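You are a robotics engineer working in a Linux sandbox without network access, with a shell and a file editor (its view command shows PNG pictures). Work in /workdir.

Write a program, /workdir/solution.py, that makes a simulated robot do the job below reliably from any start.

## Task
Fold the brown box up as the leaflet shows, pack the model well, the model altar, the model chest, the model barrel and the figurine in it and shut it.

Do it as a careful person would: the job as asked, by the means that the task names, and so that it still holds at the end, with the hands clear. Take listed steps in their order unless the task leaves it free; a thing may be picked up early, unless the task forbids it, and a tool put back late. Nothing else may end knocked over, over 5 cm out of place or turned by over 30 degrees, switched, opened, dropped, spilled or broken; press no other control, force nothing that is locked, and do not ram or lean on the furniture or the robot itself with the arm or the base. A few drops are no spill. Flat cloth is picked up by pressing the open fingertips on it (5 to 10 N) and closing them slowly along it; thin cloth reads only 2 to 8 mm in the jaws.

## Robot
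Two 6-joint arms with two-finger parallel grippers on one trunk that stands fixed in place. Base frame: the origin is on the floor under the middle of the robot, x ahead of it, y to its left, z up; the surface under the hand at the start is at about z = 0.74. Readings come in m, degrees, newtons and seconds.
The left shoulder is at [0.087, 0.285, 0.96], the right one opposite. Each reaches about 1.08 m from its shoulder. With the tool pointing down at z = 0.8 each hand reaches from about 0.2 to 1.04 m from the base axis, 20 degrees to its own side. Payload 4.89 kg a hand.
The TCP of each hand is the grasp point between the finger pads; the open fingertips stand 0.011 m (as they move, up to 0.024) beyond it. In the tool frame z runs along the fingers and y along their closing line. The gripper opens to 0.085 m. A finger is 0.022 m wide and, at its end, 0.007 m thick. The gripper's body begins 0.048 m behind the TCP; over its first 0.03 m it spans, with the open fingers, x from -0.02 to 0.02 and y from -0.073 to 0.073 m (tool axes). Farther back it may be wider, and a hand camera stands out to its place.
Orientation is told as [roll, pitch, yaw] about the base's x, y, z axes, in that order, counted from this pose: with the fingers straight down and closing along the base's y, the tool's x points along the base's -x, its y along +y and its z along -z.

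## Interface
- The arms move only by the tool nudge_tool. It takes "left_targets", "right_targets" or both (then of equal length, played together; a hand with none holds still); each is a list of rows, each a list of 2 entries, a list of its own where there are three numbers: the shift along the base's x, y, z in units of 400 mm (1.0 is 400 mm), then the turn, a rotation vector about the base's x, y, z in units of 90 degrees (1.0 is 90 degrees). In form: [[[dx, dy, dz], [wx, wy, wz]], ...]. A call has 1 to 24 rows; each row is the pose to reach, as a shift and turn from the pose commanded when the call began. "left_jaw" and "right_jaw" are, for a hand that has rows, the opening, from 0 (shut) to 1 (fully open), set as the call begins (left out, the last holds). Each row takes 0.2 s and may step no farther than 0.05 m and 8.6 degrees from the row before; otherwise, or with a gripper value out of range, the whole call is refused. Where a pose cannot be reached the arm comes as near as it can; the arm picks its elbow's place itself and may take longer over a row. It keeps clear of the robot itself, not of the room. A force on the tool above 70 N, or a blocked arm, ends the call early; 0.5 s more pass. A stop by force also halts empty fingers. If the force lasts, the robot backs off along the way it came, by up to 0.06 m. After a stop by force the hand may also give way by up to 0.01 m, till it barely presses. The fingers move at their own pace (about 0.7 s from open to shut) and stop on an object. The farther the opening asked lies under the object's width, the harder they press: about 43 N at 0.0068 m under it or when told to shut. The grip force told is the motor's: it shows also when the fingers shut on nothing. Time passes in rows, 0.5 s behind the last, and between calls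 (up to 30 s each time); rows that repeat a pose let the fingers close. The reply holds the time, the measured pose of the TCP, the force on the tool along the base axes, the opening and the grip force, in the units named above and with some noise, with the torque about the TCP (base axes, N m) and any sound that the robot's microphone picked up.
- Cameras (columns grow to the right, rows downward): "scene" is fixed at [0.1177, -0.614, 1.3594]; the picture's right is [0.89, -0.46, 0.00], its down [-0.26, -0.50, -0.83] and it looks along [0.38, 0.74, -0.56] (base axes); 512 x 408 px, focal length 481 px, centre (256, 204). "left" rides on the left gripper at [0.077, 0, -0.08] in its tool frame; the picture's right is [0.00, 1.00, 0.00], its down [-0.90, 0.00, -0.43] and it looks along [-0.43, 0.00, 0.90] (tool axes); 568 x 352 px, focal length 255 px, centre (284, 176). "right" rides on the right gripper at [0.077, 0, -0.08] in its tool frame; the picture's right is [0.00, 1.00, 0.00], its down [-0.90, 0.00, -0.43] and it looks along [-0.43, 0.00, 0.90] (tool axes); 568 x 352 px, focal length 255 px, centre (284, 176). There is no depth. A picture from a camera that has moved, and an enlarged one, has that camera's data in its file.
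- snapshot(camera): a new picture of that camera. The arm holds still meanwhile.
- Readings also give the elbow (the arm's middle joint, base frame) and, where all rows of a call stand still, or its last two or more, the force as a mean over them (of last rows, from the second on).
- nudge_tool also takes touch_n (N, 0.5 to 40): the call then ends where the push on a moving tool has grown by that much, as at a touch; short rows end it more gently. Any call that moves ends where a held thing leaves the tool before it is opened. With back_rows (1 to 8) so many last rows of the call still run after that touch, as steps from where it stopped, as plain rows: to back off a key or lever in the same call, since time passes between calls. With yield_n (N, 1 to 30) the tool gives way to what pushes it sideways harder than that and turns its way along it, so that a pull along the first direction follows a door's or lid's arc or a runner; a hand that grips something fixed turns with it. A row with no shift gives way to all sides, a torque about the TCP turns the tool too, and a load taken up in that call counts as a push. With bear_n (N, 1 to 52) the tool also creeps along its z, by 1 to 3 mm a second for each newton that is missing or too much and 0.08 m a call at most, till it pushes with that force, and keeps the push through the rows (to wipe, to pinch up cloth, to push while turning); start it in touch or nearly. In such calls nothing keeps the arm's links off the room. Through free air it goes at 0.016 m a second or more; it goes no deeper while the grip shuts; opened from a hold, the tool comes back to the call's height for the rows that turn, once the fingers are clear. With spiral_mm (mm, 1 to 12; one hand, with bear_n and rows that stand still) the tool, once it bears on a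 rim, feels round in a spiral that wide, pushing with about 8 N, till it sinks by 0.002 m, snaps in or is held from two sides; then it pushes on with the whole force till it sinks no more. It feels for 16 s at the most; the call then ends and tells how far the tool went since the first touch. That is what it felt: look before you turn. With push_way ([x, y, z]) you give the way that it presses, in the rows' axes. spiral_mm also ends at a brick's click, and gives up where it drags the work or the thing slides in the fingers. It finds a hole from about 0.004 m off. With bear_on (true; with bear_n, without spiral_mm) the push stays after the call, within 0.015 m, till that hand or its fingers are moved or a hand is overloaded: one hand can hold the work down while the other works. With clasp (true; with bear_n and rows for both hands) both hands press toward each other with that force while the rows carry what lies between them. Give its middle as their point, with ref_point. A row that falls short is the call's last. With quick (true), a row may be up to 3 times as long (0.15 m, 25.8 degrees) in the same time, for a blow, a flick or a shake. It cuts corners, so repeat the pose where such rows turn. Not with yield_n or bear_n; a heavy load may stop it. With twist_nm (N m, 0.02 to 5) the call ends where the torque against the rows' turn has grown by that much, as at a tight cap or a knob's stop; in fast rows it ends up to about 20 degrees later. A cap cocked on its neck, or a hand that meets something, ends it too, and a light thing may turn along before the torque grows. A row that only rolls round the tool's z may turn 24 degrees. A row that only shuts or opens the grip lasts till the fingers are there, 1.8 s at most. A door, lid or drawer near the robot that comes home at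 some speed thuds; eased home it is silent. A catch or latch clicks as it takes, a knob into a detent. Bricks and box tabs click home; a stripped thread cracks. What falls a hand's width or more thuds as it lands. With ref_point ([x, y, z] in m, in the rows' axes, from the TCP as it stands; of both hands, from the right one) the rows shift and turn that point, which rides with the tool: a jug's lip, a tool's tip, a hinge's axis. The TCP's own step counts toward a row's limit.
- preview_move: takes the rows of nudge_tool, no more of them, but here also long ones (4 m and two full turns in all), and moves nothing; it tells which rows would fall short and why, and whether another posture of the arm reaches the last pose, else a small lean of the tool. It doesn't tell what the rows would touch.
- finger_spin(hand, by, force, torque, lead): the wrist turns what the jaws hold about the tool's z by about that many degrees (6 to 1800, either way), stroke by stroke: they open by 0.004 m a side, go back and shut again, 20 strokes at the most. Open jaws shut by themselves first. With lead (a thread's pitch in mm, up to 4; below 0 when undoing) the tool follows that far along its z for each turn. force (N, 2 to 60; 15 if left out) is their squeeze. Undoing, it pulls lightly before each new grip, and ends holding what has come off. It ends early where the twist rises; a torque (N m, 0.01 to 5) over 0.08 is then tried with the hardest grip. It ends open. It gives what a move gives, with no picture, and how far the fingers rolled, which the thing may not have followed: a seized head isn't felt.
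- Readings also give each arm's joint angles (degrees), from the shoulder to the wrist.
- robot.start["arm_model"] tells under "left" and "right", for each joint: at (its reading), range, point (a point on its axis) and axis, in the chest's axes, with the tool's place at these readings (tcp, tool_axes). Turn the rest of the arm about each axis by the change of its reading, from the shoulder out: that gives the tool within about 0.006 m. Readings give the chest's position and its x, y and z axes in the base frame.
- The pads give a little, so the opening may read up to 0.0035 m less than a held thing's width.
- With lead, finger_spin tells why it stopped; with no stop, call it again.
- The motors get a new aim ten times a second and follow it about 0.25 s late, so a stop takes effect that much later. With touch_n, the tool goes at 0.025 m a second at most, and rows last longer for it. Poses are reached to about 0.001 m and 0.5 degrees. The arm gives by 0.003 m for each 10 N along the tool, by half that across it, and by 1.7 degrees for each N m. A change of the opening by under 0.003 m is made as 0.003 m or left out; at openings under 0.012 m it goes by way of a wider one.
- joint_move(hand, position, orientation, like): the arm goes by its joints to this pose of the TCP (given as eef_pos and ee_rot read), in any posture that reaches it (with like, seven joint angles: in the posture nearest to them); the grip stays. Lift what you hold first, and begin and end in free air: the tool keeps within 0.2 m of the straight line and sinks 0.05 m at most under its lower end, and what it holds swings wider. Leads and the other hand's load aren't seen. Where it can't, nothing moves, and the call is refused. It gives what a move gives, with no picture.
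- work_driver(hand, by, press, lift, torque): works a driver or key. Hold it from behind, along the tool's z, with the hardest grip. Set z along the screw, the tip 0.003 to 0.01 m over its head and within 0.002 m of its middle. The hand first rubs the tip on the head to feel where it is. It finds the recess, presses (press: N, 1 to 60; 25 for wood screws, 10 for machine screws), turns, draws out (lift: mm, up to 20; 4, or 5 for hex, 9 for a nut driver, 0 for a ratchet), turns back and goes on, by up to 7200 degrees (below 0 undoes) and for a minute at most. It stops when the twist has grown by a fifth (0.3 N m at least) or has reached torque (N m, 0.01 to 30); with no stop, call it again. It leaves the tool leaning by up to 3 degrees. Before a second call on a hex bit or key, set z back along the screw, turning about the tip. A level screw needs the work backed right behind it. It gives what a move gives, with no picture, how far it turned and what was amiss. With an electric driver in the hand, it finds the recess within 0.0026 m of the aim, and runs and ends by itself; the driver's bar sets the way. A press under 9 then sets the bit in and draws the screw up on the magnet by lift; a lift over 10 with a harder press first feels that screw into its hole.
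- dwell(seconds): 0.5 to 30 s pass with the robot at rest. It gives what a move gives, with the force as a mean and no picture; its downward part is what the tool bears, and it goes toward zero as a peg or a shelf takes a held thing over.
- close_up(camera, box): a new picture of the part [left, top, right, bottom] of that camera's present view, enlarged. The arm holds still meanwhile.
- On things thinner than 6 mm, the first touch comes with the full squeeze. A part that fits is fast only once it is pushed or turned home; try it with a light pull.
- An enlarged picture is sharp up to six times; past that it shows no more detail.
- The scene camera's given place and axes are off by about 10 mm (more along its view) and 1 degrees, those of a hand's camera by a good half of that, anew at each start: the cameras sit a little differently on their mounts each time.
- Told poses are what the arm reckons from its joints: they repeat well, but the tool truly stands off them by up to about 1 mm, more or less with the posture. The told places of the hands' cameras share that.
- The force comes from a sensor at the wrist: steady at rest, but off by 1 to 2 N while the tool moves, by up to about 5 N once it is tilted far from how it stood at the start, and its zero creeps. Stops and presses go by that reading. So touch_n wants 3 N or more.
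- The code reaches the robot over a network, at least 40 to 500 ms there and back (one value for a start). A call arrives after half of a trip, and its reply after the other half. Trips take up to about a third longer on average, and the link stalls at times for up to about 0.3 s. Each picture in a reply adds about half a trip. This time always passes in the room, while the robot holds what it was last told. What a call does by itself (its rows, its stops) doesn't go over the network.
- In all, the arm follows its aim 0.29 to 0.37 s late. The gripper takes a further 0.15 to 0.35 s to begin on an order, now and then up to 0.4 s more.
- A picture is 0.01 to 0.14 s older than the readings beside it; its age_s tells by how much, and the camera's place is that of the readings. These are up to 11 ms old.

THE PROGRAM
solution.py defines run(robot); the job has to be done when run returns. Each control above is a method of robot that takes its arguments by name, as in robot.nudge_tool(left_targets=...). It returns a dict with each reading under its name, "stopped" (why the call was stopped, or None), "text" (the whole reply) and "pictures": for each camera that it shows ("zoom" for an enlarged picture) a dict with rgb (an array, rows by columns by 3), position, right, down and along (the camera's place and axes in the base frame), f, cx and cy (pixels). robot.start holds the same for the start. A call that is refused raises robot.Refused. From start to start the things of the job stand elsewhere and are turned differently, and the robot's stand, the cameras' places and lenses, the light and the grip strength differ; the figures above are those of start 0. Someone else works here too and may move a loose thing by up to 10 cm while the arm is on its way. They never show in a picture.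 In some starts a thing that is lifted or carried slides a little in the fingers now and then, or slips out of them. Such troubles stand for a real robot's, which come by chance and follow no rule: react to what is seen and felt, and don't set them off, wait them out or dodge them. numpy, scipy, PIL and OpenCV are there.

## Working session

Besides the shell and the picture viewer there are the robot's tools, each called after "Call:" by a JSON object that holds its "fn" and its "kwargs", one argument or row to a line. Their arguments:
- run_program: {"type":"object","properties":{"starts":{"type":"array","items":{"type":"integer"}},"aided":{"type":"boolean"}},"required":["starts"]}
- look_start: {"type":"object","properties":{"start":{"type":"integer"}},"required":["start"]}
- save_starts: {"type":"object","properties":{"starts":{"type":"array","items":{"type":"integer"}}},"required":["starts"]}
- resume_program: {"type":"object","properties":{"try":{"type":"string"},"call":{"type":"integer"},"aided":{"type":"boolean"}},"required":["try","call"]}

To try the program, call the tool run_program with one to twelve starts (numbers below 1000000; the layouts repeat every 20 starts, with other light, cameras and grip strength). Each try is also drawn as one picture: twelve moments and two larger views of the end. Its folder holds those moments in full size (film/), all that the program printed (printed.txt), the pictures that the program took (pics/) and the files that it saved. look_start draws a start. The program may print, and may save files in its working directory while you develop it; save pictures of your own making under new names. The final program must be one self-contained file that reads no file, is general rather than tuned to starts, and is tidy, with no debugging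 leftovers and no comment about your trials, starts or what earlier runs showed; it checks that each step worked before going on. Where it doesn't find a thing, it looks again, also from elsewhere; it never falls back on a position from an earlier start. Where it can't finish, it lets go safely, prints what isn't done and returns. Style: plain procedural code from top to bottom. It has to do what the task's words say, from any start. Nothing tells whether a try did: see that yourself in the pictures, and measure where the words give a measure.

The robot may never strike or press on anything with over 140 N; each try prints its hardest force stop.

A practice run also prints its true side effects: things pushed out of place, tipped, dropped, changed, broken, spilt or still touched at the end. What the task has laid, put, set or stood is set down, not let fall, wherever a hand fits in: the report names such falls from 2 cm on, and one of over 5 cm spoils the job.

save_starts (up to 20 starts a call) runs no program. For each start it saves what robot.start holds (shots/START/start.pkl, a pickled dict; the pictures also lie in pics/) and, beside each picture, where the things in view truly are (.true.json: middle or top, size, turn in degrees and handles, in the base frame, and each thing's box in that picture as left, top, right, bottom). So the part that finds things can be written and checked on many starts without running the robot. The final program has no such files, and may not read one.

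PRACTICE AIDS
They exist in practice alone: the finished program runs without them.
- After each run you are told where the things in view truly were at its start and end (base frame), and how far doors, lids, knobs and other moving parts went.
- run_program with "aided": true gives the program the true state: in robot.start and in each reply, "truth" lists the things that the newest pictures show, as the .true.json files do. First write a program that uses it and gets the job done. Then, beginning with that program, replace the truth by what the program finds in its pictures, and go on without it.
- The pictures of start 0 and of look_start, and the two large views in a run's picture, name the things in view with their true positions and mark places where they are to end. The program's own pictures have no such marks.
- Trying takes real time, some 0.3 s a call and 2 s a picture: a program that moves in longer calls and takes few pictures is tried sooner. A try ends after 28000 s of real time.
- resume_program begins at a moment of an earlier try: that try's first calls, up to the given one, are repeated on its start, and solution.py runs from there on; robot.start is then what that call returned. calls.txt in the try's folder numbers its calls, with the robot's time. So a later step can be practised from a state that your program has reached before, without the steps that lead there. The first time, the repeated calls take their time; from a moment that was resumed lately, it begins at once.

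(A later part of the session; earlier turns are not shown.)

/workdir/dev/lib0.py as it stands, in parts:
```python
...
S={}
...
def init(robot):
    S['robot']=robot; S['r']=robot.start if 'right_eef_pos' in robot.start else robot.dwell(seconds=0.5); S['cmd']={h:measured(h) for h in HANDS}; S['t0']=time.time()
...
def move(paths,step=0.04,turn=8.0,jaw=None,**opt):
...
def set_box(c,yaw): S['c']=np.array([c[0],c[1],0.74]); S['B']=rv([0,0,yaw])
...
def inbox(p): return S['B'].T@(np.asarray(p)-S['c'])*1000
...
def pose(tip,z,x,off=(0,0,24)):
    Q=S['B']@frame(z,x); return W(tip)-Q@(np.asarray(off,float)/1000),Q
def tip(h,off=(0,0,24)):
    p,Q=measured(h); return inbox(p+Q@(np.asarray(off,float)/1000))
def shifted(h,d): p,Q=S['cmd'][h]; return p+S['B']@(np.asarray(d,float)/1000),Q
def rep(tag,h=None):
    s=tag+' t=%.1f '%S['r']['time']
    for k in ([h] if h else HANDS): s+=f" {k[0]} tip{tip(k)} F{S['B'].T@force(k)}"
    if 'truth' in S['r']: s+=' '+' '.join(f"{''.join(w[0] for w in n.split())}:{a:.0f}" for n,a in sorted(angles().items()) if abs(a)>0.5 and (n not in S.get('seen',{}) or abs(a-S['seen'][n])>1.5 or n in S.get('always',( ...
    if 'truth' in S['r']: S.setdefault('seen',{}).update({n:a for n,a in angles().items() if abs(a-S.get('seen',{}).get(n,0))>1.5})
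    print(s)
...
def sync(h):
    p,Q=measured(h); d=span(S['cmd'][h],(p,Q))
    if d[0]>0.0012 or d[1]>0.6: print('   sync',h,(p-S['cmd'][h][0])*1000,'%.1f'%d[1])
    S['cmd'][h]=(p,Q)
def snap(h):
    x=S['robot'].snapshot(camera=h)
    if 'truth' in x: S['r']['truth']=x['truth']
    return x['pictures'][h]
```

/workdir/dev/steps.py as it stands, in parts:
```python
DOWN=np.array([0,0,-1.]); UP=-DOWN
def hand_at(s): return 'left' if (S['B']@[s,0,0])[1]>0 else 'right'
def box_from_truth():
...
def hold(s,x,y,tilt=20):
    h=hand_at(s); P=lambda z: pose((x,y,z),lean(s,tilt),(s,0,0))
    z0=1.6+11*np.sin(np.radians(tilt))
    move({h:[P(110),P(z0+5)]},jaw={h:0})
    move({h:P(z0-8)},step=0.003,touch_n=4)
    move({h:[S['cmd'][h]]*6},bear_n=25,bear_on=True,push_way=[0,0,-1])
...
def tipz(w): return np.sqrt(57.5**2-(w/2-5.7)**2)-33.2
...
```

View /tmp/m.png

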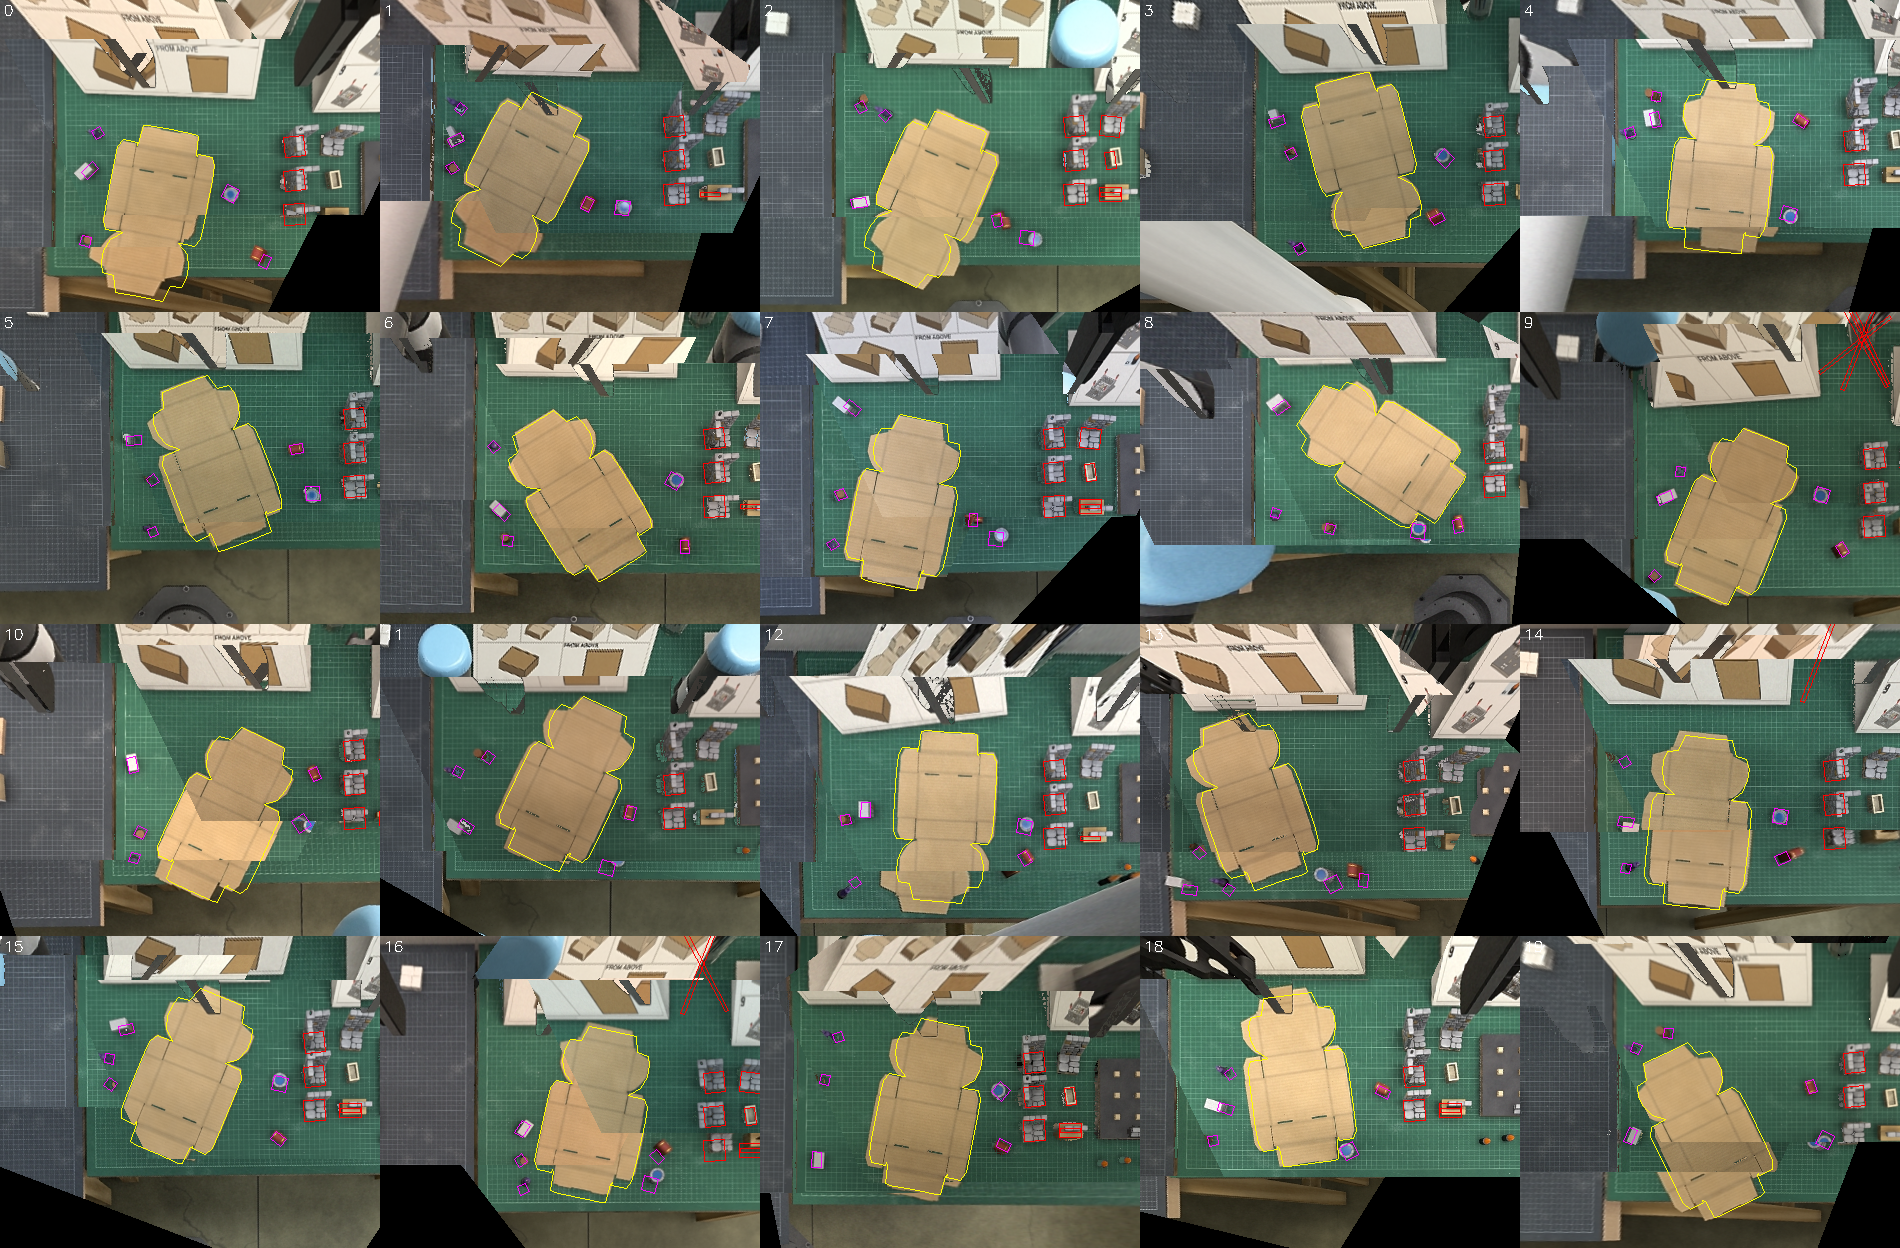

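```bash
cd /workdir
cat > dev/e7.py <<'E'
sn=lambda a: np.sin(np.radians(a)); cs=lambda a: np.cos(np.radians(a))
def slide(s,c,yaw):
    h=hand_at(s); P=lambda z: pose((s*79,0,z),DOWN,(0,1 if (S['B']@[0,1,0])[0]<0 else -1,0))
    move({h:[P(110),P(24)]},jaw={h:0.35}); sync(h)
    move({h:[P(24)]*4},jaw={h:0}); rep('grip %.1f'%(S['r'][h+'_opening']*1000),h)
    c0=S['c'].copy(); y0=np.degrees(np.arctan2(S['B'][1,0],S['B'][0,0])); path=[]
    for t in np.linspace(0,1,9):
        set_box(c0[:2]+(np.array(c)-c0[:2])*t,y0+(yaw-y0)*t); path.append(P(25))
    move({h:path},step=0.012); rep('slid',h)
    move({h:[P(25)]*3},jaw={h:0.3}); move({h:[P(110),pose((s*130,0,120),DOWN,(s,0,0))]}); snap(h); box_from_truth()
def front(s=1):
    h=hand_at(s); hold(-s,-s*30,18)
    P=lambda y,z: pose((0,y-7.5,z),DOWN,(s,0,0))
    move({h:[P(-167,110),P(-167,5)]},jaw={h:0}); sync(h); snap(h)
    print(move({h:P(-167,-5)},step=0.0015,touch_n=3)); rep('mat',h)
    S['r']=S['robot'].dwell(seconds=1); rep('mat',h)
    print(move({h:[shifted(h,(0,0,-0.6)),shifted(h,(0,14,-0.6))]},step=0.001,touch_n=7)); rep('edge',h)
    S['r']=S['robot'].dwell(seconds=1); rep('edge',h)
    t=tip(h); y0=t[1]+7.5+1.5; z0=t[2]; L=-112-y0
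    for aa in ((0,0,2,4,7,10,15,20,25,30,35),(40,45,50),(55,60,65)):
        move({h:[P(-112-L*cs(a),z0+L*sn(a)) for a in aa]},step=0.005); rep('lift',h)
    for y,z in ((-128,34),(-124,26),(-118,20),(-110,22),(-100,27),(-90,32),(-80,36),(-70,38),(-62,38)):
        move({h:P(y,z)},step=0.006); rep('push',h)
        if y in (-118,-90,-62): snap(h)
    S['r']=S['robot'].dwell(seconds=5); 
    move({h:P(-130,38)},step=0.01); rep('released',h); snap(h)
def run(robot):
    init(robot); S['r']=dict(S['r']); 
    snap('right'); box_from_truth()
    slide(1,(0.60,-0.05),-90)
    S['always']=('front wall','wall top','inner wall'); front()
E
cat dev/lib0.py dev/steps.py dev/e7.py > solution.py
```

```text
(no output)
```

Call:
{"fn": "resume_program", "kwargs": {
  "try": "013_start4",
  "call": 72,
  "aided": true
}}

```text
start 4: the program ran to its end; ended at 261 s after 34 calls; force stops 0; side effects: post box is still touched; picture: runs/016_start4/film.png
truly, at the start (base frame, m): brown box middle [0.536, -0.048, 0.741], turned -96.0 degrees; model well middle [0.466, -0.22, 0.749], turned 74.0 degrees; brown box inside top [0.538, -0.048, 0.742], turned -96.0 degrees; model altar middle [0.702, 0.112, 0.75], turned -170.0 degrees; model chest middle [0.698, -0.25, 0.751], turned -126.0 degrees; model barrel middle [0.76, 0.11, 0.752], turned 173.0 degrees; figurine middle [0.67, 0.176, 0.753], turned -166.0 degrees; brown box left side middle [0.547, 0.052, 0.741], turned to -0.0 degrees (shut 90.0, open 0.0); brown box left back ear middle [0.631, 0.043, 0.741], turned to 0.0 degrees (shut 90.0, open 0.0); brown box left front ear middle [0.46, 0.061, 0.741], turned to -0.0 degrees (shut 90.0, open 0.0); crypt wall tile middle [0.565, -0.385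, 0.771], turned -87.0 degrees; crypt corner tile middle [0.65, -0.385, 0.777], turned -86.0 degrees; brown box right back ear middle [0.61, -0.157, 0.741], turned to 0.0 degrees (shut 90.0, open 0.0); brown box left lid wing middle [0.713, 0.024, 0.741], turned to 0.0 degrees (shut 90.0, open 0.0); brown box right side middle [0.526, -0.148, 0.741], turned to -0.0 degrees (shut 90.0, open 0.0); brown box right lid wing middle [0.695, -0.155, 0.741], turned to 0.0 degrees (shut 90.0, open 0.0)
truly, at the end (base frame, m): brown box middle [0.601, -0.052, 0.741], turned -90.0 degrees; model well middle [0.466, -0.22, 0.749], turned 74.0 degrees; brown box inside top [0.603, -0.052, 0.742], turned -90.0 degrees; model altar middle [0.702, 0.112, 0.75], turned -170.0 degrees; model chest middle [0.698, -0.25, 0.751], turned -126.0 degrees; model barrel middle [0.76, 0.11, 0.752], turned 173.0 degrees; figurine middle [0.67, 0.176, 0.753], turned -166.0 degrees; brown box left side middle [0.602, 0.027, 0.765], turned to 82.3 degrees (shut 90.0, open 0.0); brown box left back ear middle [0.66, 0.001, 0.769], turned to 87.7 degrees (shut 90.0, open 0.0); brown box inner wall middle [0.462, -0.051, 0.741], turned to -0.0 degrees (shut 90.0, open 0.0); brown box wall top middle [0.489, -0.051, 0.741], turned to -0.0 degrees (shut 90.0, open 0.0); brown box left front ear middle [0.542, -0.001, 0.769], turned to 87.2 degrees (shut 90.0, open 0.0); brown box front wall middle [0.516, -0.052, 0.741], turned to 0.1 degrees (shut 90.0, open 0.0); brown box back wall middle [0.686, -0.053, 0.741], turned to 0.2 degrees (shut 90.0, open 0.0); brown box right front ear middle [0.542, -0.102, 0.769], turned to 86.9 degrees (shut 90.0, open 0.0); brown box right back ear middle [0.66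, -0.105, 0.768], turned to 87.9 degrees (shut 90.0, open 0.0)
truly, parts that move: brown box left side turns from 90 (shut) to 0 (open) degrees: -0 at the start, -0 to 82.5 on the way, 82.3 at the end; brown box left back ear turns from 90 (shut) to 0 (open) degrees: 0 at the start, 0 to 87.8 on the way, 87.7 at the end; brown box left front ear turns from 90 (shut) to 0 (open) degrees: -0 at the start, -0 to 87.3 on the way, 87.2 at the end; brown box right back ear turns from 90 (shut) to 0 (open) degrees: 0 at the start, 0 to 88 on the way, 87.9 at the end; brown box left lid wing turns from 90 (shut) to 0 (open) degrees: 0 at the start, 0 to 0 on the way, 0 at the end; brown box right side turns from 90 (shut) to 0 (open) degrees: -0 at the start, -0 to 89.6 on the way, 82.9 at the end; brown box right lid wing turns from 90 (shut) to 0 (open) degrees: 0 at the start, 0 to 0 on the way, 0 at the end; brown box right front ear turns from 90 (shut) to 0 (open) degrees: 87 at the start, 86.9 to 87 on the way, 86.9 at the end
box [537.4 -48.8 740. ] -95.83469808393643
grip 2.3 t=208.1  r tip[79.1  0.7 24.2] F[-0.3 -0.5 -0.3] lbe:88 lfe:87 ls:82 rbe:88 rfe:87 rs:90
slid t=210.8  r tip[79.2  0.3 25.1] F[-0.5 -0.2 -0.6] 
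box [600. -52. 740.] -90.0
stopped in row 6 (right hand): the force on the tool changed by as much as was asked; the commanded pose now lies on the row's line, as far along as the tool got
mat t=228.5  r tip[   0.5 -174.4    0.1] F[-0.5 -0.1  0.1] rs:83
mat t=230.3  r tip[   0.5 -174.4    0.1] F[-0.5 -0.2  0.1] 
stopped in row 5 (right hand): the force on the tool changed by as much as was asked; the commanded pose now lies on the row's line, as far along as the tool got
edge t=231.9  r tip[   0.3 -173.4    0.1] F[-0.4 -0.2 -0.5] 
edge t=233.7  r tip[   0.5 -173.1   -0.1] F[-0.9 -1.   1.6] 
lift t=236.7  r tip[  -0.5 -162.2   29.4] F[-0.7 -0.2 -0.7] 
lift t=238.2  r tip[   0.3 -153.    39. ] F[-0.6 -0.3 -0.7] 
lift t=239.6  r tip[   0.8 -141.3   46.5] F[-0.4 -0.2 -0.5] 
push t=241.1  r tip[   0.1 -135.1   33.2] F[-0.5  0.1 -0.3] 
push t=242.4  r tip[   0.2 -131.1   25.4] F[-0.5 -0.1 -0.1] 
push t=243.6  r tip[  -0.2 -125.6   19.6] F[-0.6 -0.5 -0.3] 
push t=245.2  r tip[   0.1 -117.7   21.1] F[-0.4 -0.5 -0.2] 
push t=246.5  r tip[  -0.1 -107.5   26.2] F[-0.4 -0.5 -0.3] 
push t=247.7  r tip[ -0.1 -97.1  31.1] F[-0.5 -0.5 -0.6] 
push t=249.4  r tip[ -0.1 -87.3  34.8] F[-0.5 -0.2 -0.1] 
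push t=250.6  r tip[  0.8 -77.4  37.6] F[-0.5 -0.3 -0.5] 
push t=251.9  r tip[ -0.1 -69.3  37.4] F[-0.5 -0.4 -0.2] 
released t=260.3  r tip[   0.1 -137.5   37. ] F[-0.2  0.1 -0.2]
```

```bash
cd /workdir; grep -n "" runs/016_start4/calls.txt | sed -n '70,96p' | cut -c1-150
cat > dev/e8.py <<'E'
sn=lambda a: np.sin(np.radians(a)); cs=lambda a: np.cos(np.radians(a))
def front(s=1):
    h=hand_at(s); hold(-s,-s*30,18)
    P=lambda y,z: pose((0,y-7.5,z),DOWN,(s,0,0))
    move({h:[P(-168,110),P(-168,5)]},jaw={h:0}); sync(h)
    for z in (1,0,-0.5,-1,-1.5,-2,-1.5):
        move({h:[P(-168,z)]*4}); rep('z %.1f'%z,h)
    for y in (-166,-164,-162,-161,-160,-159,-158,-157):
        move({h:[P(y,-1.5)]*4}); rep('y %.1f'%y,h)
    L=45; z0=-1.5
    for aa in ((0,0,2,4),(7,10,15),(20,25,30,35),(40,45,50),(55,60,65)):
        move({h:[P(-112-L*cs(a),z0+L*sn(a)) for a in aa]},step=0.005); rep('lift',h)
    for y,z in ((-128,34),(-124,26),(-118,20),(-110,22),(-100,27),(-90,32),(-80,36),(-70,38),(-62,38)):
        move({h:P(y,z)},step=0.006); rep('push',h)
        if y in (-118,-90,-62): snap(h)
    S['r']=S['robot'].dwell(seconds=5); 
    move({h:P(-130,38)},step=0.01); rep('released',h); snap(h)
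def run(robot):
    init(robot); S['r']=dict(S['r']); 
    snap('right'); box_from_truth()
    S['always']=('front wall','wall top','inner wall'); front()
E
cat dev/lib0.py dev/steps.py dev/e8.py > solution.py
```

```text
70:70 197.0 s snapshot
71:71 198.4 s nudge_tool
72:72 201.3 s nudge_tool
73:73 201.6 s snapshot
74:74 206.4 s nudge_tool
75:75 208.1 s nudge_tool
76:76 210.8 s nudge_tool
77:77 212.8 s nudge_tool
78:78 216.7 s nudge_tool
79:79 216.9 s snapshot
80:80 219.9 s nudge_tool
81:81 221.4 s nudge_tool
82:82 223.5 s nudge_tool
83:83 226.1 s nudge_tool
84:84 226.4 s snapshot
85:85 228.5 s nudge_tool
86:86 230.3 s dwell
87:87 231.9 s nudge_tool
88:88 233.7 s dwell
89:89 236.7 s nudge_tool
90:90 238.2 s nudge_tool
91:91 239.6 s nudge_tool
92:92 241.1 s nudge_tool
93:93 242.4 s nudge_tool
94:94 243.6 s nudge_tool
95:95 243.8 s snapshot
96:96 245.2 s nudge_tool
```

Call:
{"fn": "resume_program", "kwargs": {
  "try": "016_start4",
  "call": 78,
  "aided": true
}}

```text
start 4: the program ran to its end; ended at 280 s after 40 calls; force stops 0; side effects: post box is still touched; post box inner is still touched; picture: runs/017_start4/film.png
truly, at the start (base frame, m): brown box middle [0.536, -0.048, 0.741], turned -96.0 degrees; model well middle [0.466, -0.22, 0.749], turned 74.0 degrees; brown box inside top [0.538, -0.048, 0.742], turned -96.0 degrees; model altar middle [0.702, 0.112, 0.75], turned -170.0 degrees; model chest middle [0.698, -0.25, 0.751], turned -126.0 degrees; model barrel middle [0.76, 0.11, 0.752], turned 173.0 degrees; figurine middle [0.67, 0.176, 0.753], turned -166.0 degrees; brown box left side middle [0.547, 0.052, 0.741], turned to -0.0 degrees (shut 90.0, open 0.0); brown box left back ear middle [0.631, 0.043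, 0.741], turned to 0.0 degrees (shut 90.0, open 0.0); brown box left front ear middle [0.46, 0.061, 0.741], turned to -0.0 degrees (shut 90.0, open 0.0); crypt wall tile middle [0.565, -0.385, 0.771], turned -87.0 degrees; crypt corner tile middle [0.65, -0.385, 0.777], turned -86.0 degrees; brown box right back ear middle [0.61, -0.157, 0.741], turned to 0.0 degrees (shut 90.0, open 0.0); brown box left lid wing middle [0.713, 0.024, 0.741], turned to 0.0 degrees (shut 90.0, open 0.0); brown box right side middle [0.526, -0.148, 0.741], turned to -0.0 degrees (shut 90.0, open 0.0); brown box right lid wing middle [0.695, -0.155, 0.741], turned to 0.0 degrees (shut 90.0, open 0.0)
truly, at the end (base frame, m): brown box middle [0.602, -0.052, 0.741], turned -90.0 degrees; model well middle [0.466, -0.22, 0.749], turned 74.0 degrees; brown box inside top [0.604, -0.052, 0.742], turned -90.0 degrees; model altar middle [0.702, 0.112, 0.75], turned -170.0 degrees; model chest middle [0.698, -0.25, 0.751], turned -126.0 degrees; model barrel middle [0.76, 0.11, 0.752], turned 173.0 degrees; figurine middle [0.67, 0.176, 0.753], turned -166.0 degrees; brown box inner wall middle [0.472, -0.052, 0.759], turned to 46.4 degrees (shut 90.0, open 0.0); brown box left side middle [0.603, 0.027, 0.765], turned to 82.2 degrees (shut 90.0, open 0.0); brown box left back ear middle [0.661, 0.001, 0.769], turned to 87.6 degrees (shut 90.0, open 0.0); brown box wall top middle [0.49, -0.052, 0.741], turned to 2.3 degrees (shut 90.0, open 0.0); brown box left front ear middle [0.544, -0.001, 0.769], turned to 87.2 degrees (shut 90.0, open 0.0); brown box front wall middle [0.517, -0.052, 0.741], turned to -0.0 degrees (shut 90.0, open 0.0); brown box back wall middle [0.687, -0.052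, 0.741], turned to 0.2 degrees (shut 90.0, open 0.0); brown box right front ear middle [0.543, -0.102, 0.769], turned to 86.9 degrees (shut 90.0, open 0.0); brown box right back ear middle [0.661, -0.105, 0.768], turned to 87.9 degrees (shut 90.0, open 0.0)
truly, parts that move: brown box left side turns from 90 (shut) to 0 (open) degrees: -0 at the start, -0 to 82.5 on the way, 82.2 at the end; brown box left back ear turns from 90 (shut) to 0 (open) degrees: 0 at the start, 0 to 87.8 on the way, 87.6 at the end; brown box left front ear turns from 90 (shut) to 0 (open) degrees: -0 at the start, -0 to 87.3 on the way, 87.2 at the end; brown box right back ear turns from 90 (shut) to 0 (open) degrees: 0 at the start, 0 to 88 on the way, 87.9 at the end; brown box left lid wing turns from 90 (shut) to 0 (open) degrees: 0 at the start, 0 to 0 on the way, 0 at the end; brown box right side turns from 90 (shut) to 0 (open) degrees: -0 at the start, -0 to 89.6 on the way, 82.9 at the end; brown box right lid wing turns from 90 (shut) to 0 (open) degrees: 0 at the start, 0 to 0 on the way, 0 at the end; brown box right front ear turns from 90 (shut) to 0 (open) degrees: 87 at the start, 86.9 to 87 on the way, 86.9 at the end
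box [600. -52. 740.] -90.0
z 1.0 t=227.8  r tip[   0.1 -175.1    0.5] F[-0.5  0.2 -0.1] lbe:88 lfe:87 ls:82 rbe:88 rfe:87
z 0.0 t=229.5  r tip[   0.3 -175.3    0.1] F[-0.6  0.   0.2] 
z -0.5 t=231.2  r tip[   0.3 -175.3    0.1] F[-0.7 -0.1  0.1] 
z -1.0 t=232.8  r tip[   0.5 -175.     0.1] F[-1.3 -1.5  2.5] 
z -1.5 t=234.5  r tip[   0.5 -175.     0. ] F[-0.2 -0.5  4.7] 
z -2.0 t=236.1  r tip[   0.5 -175.     0. ] F[-0.3 -0.4  4.8] 
z -1.5 t=237.8  r tip[   0.5 -175.     0. ] F[-0.3 -0.4  4.7] 
y -166.0 t=239.4  r tip[  -0.1 -174.    -0.1] F[ 0.2 -3.5  5.8] 
y -164.0 t=241.1  r tip[  -0.  -172.5   -0.2] F[-0.2 -4.2  5.6] 
y -162.0 t=242.7  r tip[  -0.  -170.5    0. ] F[ 0.1 -4.2  5.9] 
y -161.0 t=244.4  r tip[  -0.2 -169.4   -0.1] F[ 0.3 -4.8  5.9] 
y -160.0 t=246.0  r tip[  -0.1 -167.7    0. ] F[ 0.7 -4.1  5.7] 
y -159.0 t=247.7  r tip[  -0.3 -166.5    0. ] F[-1.3 -2.5  5. ] 
y -158.0 t=249.3  r tip[  -0.1 -166.1    0. ] F[-1.2 -5.4  5.6] 
y -157.0 t=251.0  r tip[  -0.1 -165.7   -0.1] F[ 1.6 -7.1  6.1] 
lift t=252.7  r tip[   0.3 -165.2    0.8] F[-1.5 -4.6 -0.6] 
lift t=254.1  r tip[   0.2 -164.5    9.4] F[ 0.2 -4.7 -0.5] fw:3 iw:2 wt:3
lift t=255.7  r tip[   0.4 -159.2   23.6] F[ 0.6 -7.9  1.1] fw:2 iw:12 wt:12
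lift t=257.2  r tip[   0.7 -151.1   33.3] F[ 0.8 -8.   3.6] iw:24 wt:19
lift t=258.6  r tip[   0.3 -140.    41.6] F[ 0.8 -7.2  7.3] iw:44 wt:17
push t=259.9  r tip[  -0.  -136.8   39.2] F[  3.2 -10.3  16.2] iw:58 wt:8
push t=261.2  r tip[   0.2 -132.8   39.3] F[  3.6 -14.9  36.2] iw:70
push t=262.4  r tip[   0.  -122.8   41.2] F[ 5.7 -8.4 51.2] iw:85 wt:-1
push t=264.0  r tip[   0.1 -111.8   41.1] F[ 7.2  1.6 45. ] iw:99 wt:-1
push t=265.3  r tip[  -0.  -102.3   38.8] F[ 3.5  5.8 28. ] iw:111
push t=266.5  r tip[  0.  -95.   34.6] F[0.  2.4 6.7] iw:118 wt:8
push t=268.1  r tip[ -0.3 -87.8  36. ] F[ 0.1 -2.   0.4] fw:5 iw:118 wt:13
push t=270.2  r tip[ -0.1 -77.   37.3] F[-1.2 -1.2  0.5] fw:3 iw:123 wt:12
push t=271.6  r tip[  0.1 -69.1  36.9] F[-0.6 -0.4 -0.4] iw:69 wt:5
released t=280.0  r tip[   0.3 -136.6   37. ] F[-0.4  0.6  0.2] iw:46 wt:2
```

```bash
cd /workdir; head -24 $(ls -d runs/* | tail -1)/printed.txt | cut -c1-150
```

```text
box [600. -52. 740.] -90.0
z 1.0 t=227.8  r tip[   0.1 -175.1    0.5] F[-0.5  0.2 -0.1] lbe:88 lfe:87 ls:82 rbe:88 rfe:87
z 0.0 t=229.5  r tip[   0.3 -175.3    0.1] F[-0.6  0.   0.2] 
z -0.5 t=231.2  r tip[   0.3 -175.3    0.1] F[-0.7 -0.1  0.1] 
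z -1.0 t=232.8  r tip[   0.5 -175.     0.1] F[-1.3 -1.5  2.5] 
z -1.5 t=234.5  r tip[   0.5 -175.     0. ] F[-0.2 -0.5  4.7] 
z -2.0 t=236.1  r tip[   0.5 -175.     0. ] F[-0.3 -0.4  4.8] 
z -1.5 t=237.8  r tip[   0.5 -175.     0. ] F[-0.3 -0.4  4.7] 
y -166.0 t=239.4  r tip[  -0.1 -174.    -0.1] F[ 0.2 -3.5  5.8] 
y -164.0 t=241.1  r tip[  -0.  -172.5   -0.2] F[-0.2 -4.2  5.6] 
y -162.0 t=242.7  r tip[  -0.  -170.5    0. ] F[ 0.1 -4.2  5.9] 
y -161.0 t=244.4  r tip[  -0.2 -169.4   -0.1] F[ 0.3 -4.8  5.9] 
y -160.0 t=246.0  r tip[  -0.1 -167.7    0. ] F[ 0.7 -4.1  5.7] 
y -159.0 t=247.7  r tip[  -0.3 -166.5    0. ] F[-1.3 -2.5  5. ] 
y -158.0 t=249.3  r tip[  -0.1 -166.1    0. ] F[-1.2 -5.4  5.6] 
y -157.0 t=251.0  r tip[  -0.1 -165.7   -0.1] F[ 1.6 -7.1  6.1] 
lift t=252.7  r tip[   0.3 -165.2    0.8] F[-1.5 -4.6 -0.6] 
lift t=254.1  r tip[   0.2 -164.5    9.4] F[ 0.2 -4.7 -0.5] fw:3 iw:2 wt:3
lift t=255.7  r tip[   0.4 -159.2   23.6] F[ 0.6 -7.9  1.1] fw:2 iw:12 wt:12
lift t=257.2  r tip[   0.7 -151.1   33.3] F[ 0.8 -8.   3.6] iw:24 wt:19
lift t=258.6  r tip[   0.3 -140.    41.6] F[ 0.8 -7.2  7.3] iw:44 wt:17
push t=259.9  r tip[  -0.  -136.8   39.2] F[  3.2 -10.3  16.2] iw:58 wt:8
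push t=261.2  r tip[   0.2 -132.8   39.3] F[  3.6 -14.9  36.2] iw:70
push t=262.4  r tip[   0.  -122.8   41.2] F[ 5.7 -8.4 51.2] iw:85 wt:-1
```

```bash
cd /workdir; cat > dev/e9.py <<'E'
sn=lambda a: np.sin(np.radians(a)); cs=lambda a: np.cos(np.radians(a))
def chain(fw,th,r):
    y=-60.6-48.9*cs(fw)-5.3*cs(fw+th/2)-r*cs(fw+th)-0.8*sn(fw+th)
    z=0.8+48.9*sn(fw)+5.3*sn(fw+th/2)+r*sn(fw+th)-0.8*cs(fw+th)
    return y,z
def front(s=1):
    h=hand_at(s); hold(-s,-s*30,25)
    P=lambda y,z: pose((0,y-6,z),DOWN,(s,0,0))
    move({h:[P(-166,110),P(-166,5)]},jaw={h:0}); sync(h)
    move({h:[P(-166,-1.5),P(-166,-1.5),P(-157.5,-1.5),P(-157.5,-1.5)]},step=0.004); rep('pre',h)
    move({h:[P(y,z) for y,z in ((-157.5,2),(-157.2,6),(-156.6,11),(-155.6,17),(-154,24))]}); rep('lift',h)
    move({h:[P(y,z) for y,z in ((-151,31),(-147,38),(-142,45))]}); rep('lift',h)
    move({h:[P(y,z) for y,z in ((-136,52),(-129,59),(-121,65))]}); rep('lift',h)
    move({h:[P(-145,48),P(-168,25),P(-168,4)]},step=0.015); rep('rel',h)
    d=17
    for seq in (((10,14),(15,20),(22,26)),((30,32),(40,37),(50,42),(57,46))):
        move({h:[P(chain(f,t,46.2)[0]-0.2*d,chain(f,t,46.2)[1]-d) for f,t in seq]},step=0.008); rep('up',h)
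    for seq in (((65,52),(75,58),(84,64)),((90,72),(90,90))):
        move({h:[P(*chain(f,t,29)) for f,t in seq]},step=0.008); rep('over',h)
    snap(h); S['r']=S['robot'].dwell(seconds=6); rep('held',h)
    move({h:[P(-45,70),P(-75,76),P(-135,70)]},step=0.02); rep('rel',h); snap(h)
    G=lambda y,z,w: pose((0,y,z),DOWN,(s,0,0),off=(0,0,tipz(w)))
    w=46; T=lambda y,z: G(y-w/2-6,z,w)
    move({h:[T(-125,68)]*3},jaw={h:w/85})
    move({h:[T(*chain(f,t,28)) for f,t in ((58,40),(70,50),(82,62),(90,75),(90,92))]},step=0.008); rep('over',h)
    move({h:G(-52,42,w)},step=0.006); rep('down',h); snap(h)
    for w,z in ((36,30),(26,20),(16,15),(7,15)):
        zz=inbox(S['cmd'][h][0])[2]-tipz(w)
        move({h:[G(-61.8+w/2,zz,w)]*3+[G(-61.8+w/2,z,w)]},jaw={h:w/85 if w>7 else 0},step=0.02); rep('close %.1f'%(S['r'][h+'_opening']*1000),h)
    snap(h)
    move({h:[S['cmd'][h]]*4},jaw={h:0.3}); rep('open',h)
    move({h:G(-58,110,25)}); snap(h); rep('end',h)
def run(robot):
    init(robot); S['r']=dict(S['r']); 
    snap('right'); box_from_truth()
    S['always']=('front wall','wall top','inner wall'); front()
E
cat dev/lib0.py dev/steps.py dev/e9.py > solution.py
```

```text
(no output)
```

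Call:
{"fn": "resume_program", "kwargs": {
  "try": "016_start4",
  "call": 78,
  "aided": true
}}

```text
start 4: the program ran to its end; ended at 274 s after 30 calls; force stops 0; side effects: post box is still touched; picture: runs/018_start4/film.png
truly, at the start (base frame, m): brown box middle [0.536, -0.048, 0.741], turned -96.0 degrees; model well middle [0.466, -0.22, 0.749], turned 74.0 degrees; brown box inside top [0.538, -0.048, 0.742], turned -96.0 degrees; model altar middle [0.702, 0.112, 0.75], turned -170.0 degrees; model chest middle [0.698, -0.25, 0.751], turned -126.0 degrees; model barrel middle [0.76, 0.11, 0.752], turned 173.0 degrees; figurine middle [0.67, 0.176, 0.753], turned -166.0 degrees; brown box left side middle [0.547, 0.052, 0.741], turned to -0.0 degrees (shut 90.0, open 0.0); brown box left back ear middle [0.631, 0.043, 0.741], turned to 0.0 degrees (shut 90.0, open 0.0); brown box left front ear middle [0.46, 0.061, 0.741], turned to -0.0 degrees (shut 90.0, open 0.0); crypt wall tile middle [0.565, -0.385, 0.771], turned -87.0 degrees; crypt corner tile middle [0.65, -0.385, 0.777], turned -86.0 degrees; brown box right back ear middle [0.61, -0.157, 0.741], turned to 0.0 degrees (shut 90.0, open 0.0); brown box left lid wing middle [0.713, 0.024, 0.741], turned to 0.0 degrees (shut 90.0, open 0.0); brown box right side middle [0.526, -0.148, 0.741], turned to -0.0 degrees (shut 90.0, open 0.0); brown box right lid wing middle [0.695, -0.155, 0.741], turned to 0.0 degrees (shut 90.0, open 0.0)
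truly, at the end (base frame, m): brown box middle [0.602, -0.052, 0.741], turned -90.0 degrees; model well middle [0.466, -0.22, 0.749], turned 74.0 degrees; brown box inside top [0.603, -0.052, 0.742], turned -90.0 degrees; model altar middle [0.702, 0.112, 0.75], turned -170.0 degrees; model chest middle [0.698, -0.25, 0.751], turned -126.0 degrees; model barrel middle [0.76, 0.11, 0.752], turned 173.0 degrees; figurine middle [0.67, 0.176, 0.753], turned -166.0 degrees; brown box left back ear middle [0.663, 0.001, 0.769], turned to 83.8 degrees (shut 90.0, open 0.0); brown box left side middle [0.602, 0.027, 0.765], turned to 82.3 degrees (shut 90.0, open 0.0); brown box back wall middle [0.687, -0.053, 0.741], turned to 0.2 degrees (shut 90.0, open 0.0); brown box left front ear middle [0.543, -0.001, 0.769], turned to 87.2 degrees (shut 90.0, open 0.0); brown box right back ear middle [0.66, -0.105, 0.768], turned to 87.9 degrees (shut 90.0, open 0.0); brown box right front ear middle [0.542, -0.102, 0.769], turned to 86.9 degrees (shut 90.0, open 0.0); brown box front wall middle [0.517, -0.052, 0.741], turned to 0.0 degrees (shut 90.0, open 0.0); brown box right side middle [0.602, -0.131, 0.765], turned to 82.9 degrees (shut 90.0, open 0.0); brown box wall top middle [0.49, -0.052, 0.742], turned to 6.5 degrees (shut 90.0, open 0.0)
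truly, parts that move: brown box left side turns from 90 (shut) to 0 (open) degrees: -0 at the start, -0 to 82.4 on the way, 82.3 at the end; brown box left back ear turns from 90 (shut) to 0 (open) degrees: 0 at the start, 0 to 87.7 on the way, 83.8 at the end; brown box left front ear turns from 90 (shut) to 0 (open) degrees: -0 at the start, -0 to 87.3 on the way, 87.2 at the end; brown box right back ear turns from 90 (shut) to 0 (open) degrees: 0 at the start, 0 to 88 on the way, 87.9 at the end; brown box left lid wing turns from 90 (shut) to 0 (open) degrees: 0 at the start, 0 to 0 on the way, 0 at the end; brown box right side turns from 90 (shut) to 0 (open) degrees: -0 at the start, -0 to 83 on the way, 82.9 at the end; brown box right lid wing turns from 90 (shut) to 0 (open) degrees: 0 at the start, 0 to 0 on the way, 0 at the end; brown box right front ear turns from 90 (shut) to 0 (open) degrees: 86.9 at the start, 86.9 to 86.9 on the way, 86.9 at the end
box [600. -52. 740.] -90.0
pre t=227.8  r tip[   0.6 -166.3    0. ] F[ 1.  -8.5  5.9] lbe:84 lfe:87 ls:82 rbe:88 rfe:87
lift t=229.7  r tip[   0.6 -161.9   23. ] F[ 0.6 -4.8  0.4] fw:7 iw:6 wt:7
lift t=231.1  r tip[   0.6 -150.3   44.7] F[ 1.1 -5.2  1.2] fw:12 iw:14 wt:17
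lift t=232.6  r tip[   0.3 -126.8   64.7] F[-0.5  0.1 -0.5] iw:-2 wt:6
rel t=234.8  r tip[   0.1 -174.1    4. ] F[-0.3 -0.5 -0.1] iw:-2 rs:83 wt:6
up t=237.1  r tip[   0.6 -151.4   38.5] F[-0.4 -0.5 -0.5] iw:-2 wt:6
up t=240.1  r tip[  0.6 -88.2  74.8] F[-0.4 -0.3 -0.5] iw:-2 wt:6
over t=242.3  r tip[  0.2 -44.8  70. ] F[-0.6 -0.2 -0.4] wt:6
over t=244.0  r tip[  0.3 -33.8  54. ] F[-0.3 -0.1 -0.4] wt:6
held t=251.2  r tip[  0.2 -33.9  53.9] F[-0.5  0.  -0.1] wt:6
rel t=253.6  r tip[   0.  -141.    69.7] F[-0.4  0.1  0. ] iw:-2 wt:6
over t=260.2  r tip[  0.6 -57.5  51.2] F[-0.4 -0.4  0. ] iw:-2 wt:6
down t=261.6  r tip[  0.7 -51.9  39.8] F[-0.2 -0.2  0.2] wt:6
close 36.0 t=263.6  r tip[  0.1 -44.   28.9] F[-0.4  0.   0.1] wt:6
close 26.0 t=265.3  r tip[  0.4 -49.1  19.8] F[-0.4  0.2 -0.1] iw:-2 wt:6
close 16.0 t=266.9  r tip[ -0.2 -54.4  14.8] F[-0.3  0.3  0. ] iw:-2 wt:6
close 0.0 t=268.6  r tip[  0.  -58.2  14.7] F[-0.4  0.2 -0.1] iw:-2 wt:6
open t=271.2  r tip[  0.  -58.5  15. ] F[-0.2  0.3  0.2] iw:-2 wt:6
end t=273.5  r tip[ -0.3 -57.9 108.9] F[-0.3 -0.1 -0.5] wt:6
```

```bash
cd /workdir; python3 - <<'E'
s=open('dev/e9.py').read()
a=s.index("    move({h:[P(-166,-1.5)"); b=s.index("    snap(h); S['r']=S['robot'].dwell")
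s=s[:a]+'''    move({h:[P(-166,-1.5),P(-166,-1.5),P(-156.5,-1.5),P(-156.5,-1.5)]},step=0.004); rep('pre',h)
    L=44.5
    move({h:[P(-112-L*cs(a),-1.5+L*sn(a)) for a in (3,7,12,18,24,30,36,42,48,54,60,64)]}); rep('lift',h)
    move({h:[P(-145,42),P(-168,30),P(-168,2.5)]},step=0.015); rep('rel',h)
    d=12
    for seq in (((2,24),(8,28),(15,30),(22,32)),((30,32),(40,32),(50,32),(60,32))):
        move({h:[P(chain(f,t,46.2)[0]-0.5,chain(f,t,46.2)[1]-d) for f,t in seq]},step=0.008); rep('up',h)
    for seq in (((70,34),(80,36),(88,42)),((90,55),(90,72),(90,90))):
        move({h:[P(*chain(f,t,32)) for f,t in seq]},step=0.008); rep('over',h)
'''+s[b:]
s=s.replace("hold(-s,-s*30,25)","hold(-s,-s*30,15)").replace("y-6,z","y-7,z").replace("y-w/2-6","y-w/2-7")
open('dev/e9.py','w').write(s)
s=open('dev/steps.py').read()
open('dev/steps.py','w').write(s)
E
cat dev/lib0.py dev/steps.py dev/e9.py > solution.py
```

```text
(no output)
```

Call:
{"fn": "resume_program", "kwargs": {
  "try": "016_start4",
  "call": 78,
  "aided": true
}}

```text
start 4: the program ran to its end; ended at 273 s after 28 calls; force stops 0; side effects: post box is still touched; picture: runs/019_start4/film.png
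truly, at the start (base frame, m): brown box middle [0.536, -0.048, 0.741], turned -96.0 degrees; model well middle [0.466, -0.22, 0.749], turned 74.0 degrees; brown box inside top [0.538, -0.048, 0.742], turned -96.0 degrees; model altar middle [0.702, 0.112, 0.75], turned -170.0 degrees; model chest middle [0.698, -0.25, 0.751], turned -126.0 degrees; model barrel middle [0.76, 0.11, 0.752], turned 173.0 degrees; figurine middle [0.67, 0.176, 0.753], turned -166.0 degrees; brown box left side middle [0.547, 0.052, 0.741], turned to -0.0 degrees (shut 90.0, open 0.0); brown box left back ear middle [0.631, 0.043, 0.741], turned to 0.0 degrees (shut 90.0, open 0.0); brown box left front ear middle [0.46, 0.061, 0.741], turned to -0.0 degrees (shut 90.0, open 0.0); crypt wall tile middle [0.565, -0.385, 0.771], turned -87.0 degrees; crypt corner tile middle [0.65, -0.385, 0.777], turned -86.0 degrees; brown box right back ear middle [0.61, -0.157, 0.741], turned to 0.0 degrees (shut 90.0, open 0.0); brown box left lid wing middle [0.713, 0.024, 0.741], turned to 0.0 degrees (shut 90.0, open 0.0); brown box right side middle [0.526, -0.148, 0.741], turned to -0.0 degrees (shut 90.0, open 0.0); brown box right lid wing middle [0.695, -0.155, 0.741], turned to 0.0 degrees (shut 90.0, open 0.0)
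truly, at the end (base frame, m): brown box middle [0.602, -0.052, 0.741], turned -90.0 degrees; model well middle [0.466, -0.22, 0.749], turned 74.0 degrees; brown box inside top [0.604, -0.052, 0.742], turned -90.0 degrees; model altar middle [0.702, 0.112, 0.75], turned -170.0 degrees; model chest middle [0.698, -0.25, 0.751], turned -126.0 degrees; model barrel middle [0.76, 0.11, 0.752], turned 173.0 degrees; figurine middle [0.67, 0.176, 0.753], turned -166.0 degrees; brown box left side middle [0.602, 0.027, 0.765], turned to 82.2 degrees (shut 90.0, open 0.0); brown box left back ear middle [0.661, 0.001, 0.769], turned to 87.7 degrees (shut 90.0, open 0.0); brown box left front ear middle [0.543, -0.001, 0.769], turned to 87.2 degrees (shut 90.0, open 0.0); brown box back wall middle [0.687, -0.052, 0.741], turned to 0.1 degrees (shut 90.0, open 0.0); brown box right back ear middle [0.661, -0.105, 0.768], turned to 87.9 degrees (shut 90.0, open 0.0); brown box front wall middle [0.517, -0.052, 0.741], turned to -0.0 degrees (shut 90.0, open 0.0); brown box right front ear middle [0.543, -0.102, 0.769], turned to 86.9 degrees (shut 90.0, open 0.0); brown box right side middle [0.602, -0.131, 0.765], turned to 82.9 degrees (shut 90.0, open 0.0); brown box wall top middle [0.49, -0.052, 0.741], turned to 1.8 degrees (shut 90.0, open 0.0)
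truly, parts that move: brown box left side turns from 90 (shut) to 0 (open) degrees: -0 at the start, -0 to 82.3 on the way, 82.2 at the end; brown box left back ear turns from 90 (shut) to 0 (open) degrees: 0 at the start, 0 to 87.7 on the way, 87.7 at the end; brown box left front ear turns from 90 (shut) to 0 (open) degrees: -0 at the start, -0 to 87.3 on the way, 87.2 at the end; brown box right back ear turns from 90 (shut) to 0 (open) degrees: 0 at the start, 0 to 88 on the way, 87.9 at the end; brown box left lid wing turns from 90 (shut) to 0 (open) degrees: 0 at the start, 0 to 0 on the way, 0 at the end; brown box right side turns from 90 (shut) to 0 (open) degrees: -0 at the start, -0 to 83 on the way, 82.9 at the end; brown box right lid wing turns from 90 (shut) to 0 (open) degrees: 0 at the start, 0 to 0 on the way, 0 at the end; brown box right front ear turns from 90 (shut) to 0 (open) degrees: 86.9 at the start, 86.9 to 86.9 on the way, 86.9 at the end
box [600. -52. 740.] -90.0
pre t=228.4  r tip[  -0.7 -166.2   -0.2] F[-0.7 -8.   5.5] lbe:88 lfe:87 ls:82 rbe:88 rfe:87
lift t=231.6  r tip[   0.3 -139.8   41.2] F[ 1.7 -8.   8.5] iw:50 wt:11
rel t=233.5  r tip[  -0.2 -175.3    2.8] F[-0.3 -0.1  0.3] iw:21 wt:2
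up t=236.1  r tip[  -0.1 -145.1   47.2] F[-0.5 -0.2 -0.9] iw:21 wt:2
up t=239.3  r tip[  0.1 -92.8  82.6] F[-0.7 -0.2 -0.5] iw:21 wt:2
over t=241.3  r tip[ -0.3 -47.7  79.7] F[-0.9 -0.3 -0.6] rs:83 wt:2
over t=243.4  r tip[  0.1 -31.7  54.2] F[-0.5 -0.3  0. ] wt:2
held t=250.6  r tip[  0.1 -31.7  54.3] F[-0.6 -0.2  0. ] wt:2
rel t=253.0  r tip[   0.  -141.7   70.5] F[-0.6  0.3 -0.1] iw:21 wt:2
over t=259.5  r tip[ -0.6 -58.1  51.1] F[-0.6 -0.1  0.1] iw:21 wt:2
down t=260.9  r tip[ -0.4 -52.1  39.5] F[-0.8 -0.4 -0.1] iw:21 wt:2
close 36.0 t=263.0  r tip[ -0.2 -43.9  28.9] F[-0.5  0.   0. ] iw:21 wt:2
close 26.0 t=264.6  r tip[ -0.3 -49.   19.9] F[-0.6  0.   0.1] iw:21 wt:2
close 16.0 t=266.3  r tip[ -0.2 -53.7  15.6] F[-0.4  0.2 -0.1] iw:21 wt:2
close 0.0 t=267.9  r tip[ -0.3 -58.4  15.7] F[-0.6  0.2 -0.3] iw:21 wt:2
open t=270.6  r tip[ -0.  -58.1  15.3] F[-0.4 -0.1 -0.2] iw:21 wt:2
end t=272.9  r tip[ -0.9 -57.6 109.1] F[-0.5 -0.4 -0.6] wt:2
```

```bash
cd /workdir; python3 - <<'E'
s=open('dev/e9.py').read()
a=s.index("    d=12\n"); b=s.index("    snap(h); S['r']=S['robot'].dwell")
s=s[:a]+'''    d=17
    for seq in (((0,23),(0,23),(0,32),(2,40),(10,44),(20,45)),((30,45),(40,45),(50,45))):
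        move({h:[P(chain(f,t,46.2)[0]+1,chain(f,t,46.2)[1]-d) for f,t in seq]},step=0.006); rep('up',h)
    for seq in (((60,45),(70,45),(80,45),(88,48)),((90,60),(90,75),(90,90))):
        move({h:[P(*chain(f,t,29)) for f,t in seq]},step=0.008); rep('over',h)
'''+s[b:]
s=s.replace("snap('right'); box_from_truth()","snap('right'); box_from_truth(); S['c'][0]=0.6015")
open('dev/e9.py','w').write(s)
E
cat dev/lib0.py dev/steps.py dev/e9.py > solution.py
```

```text
(no output)
```

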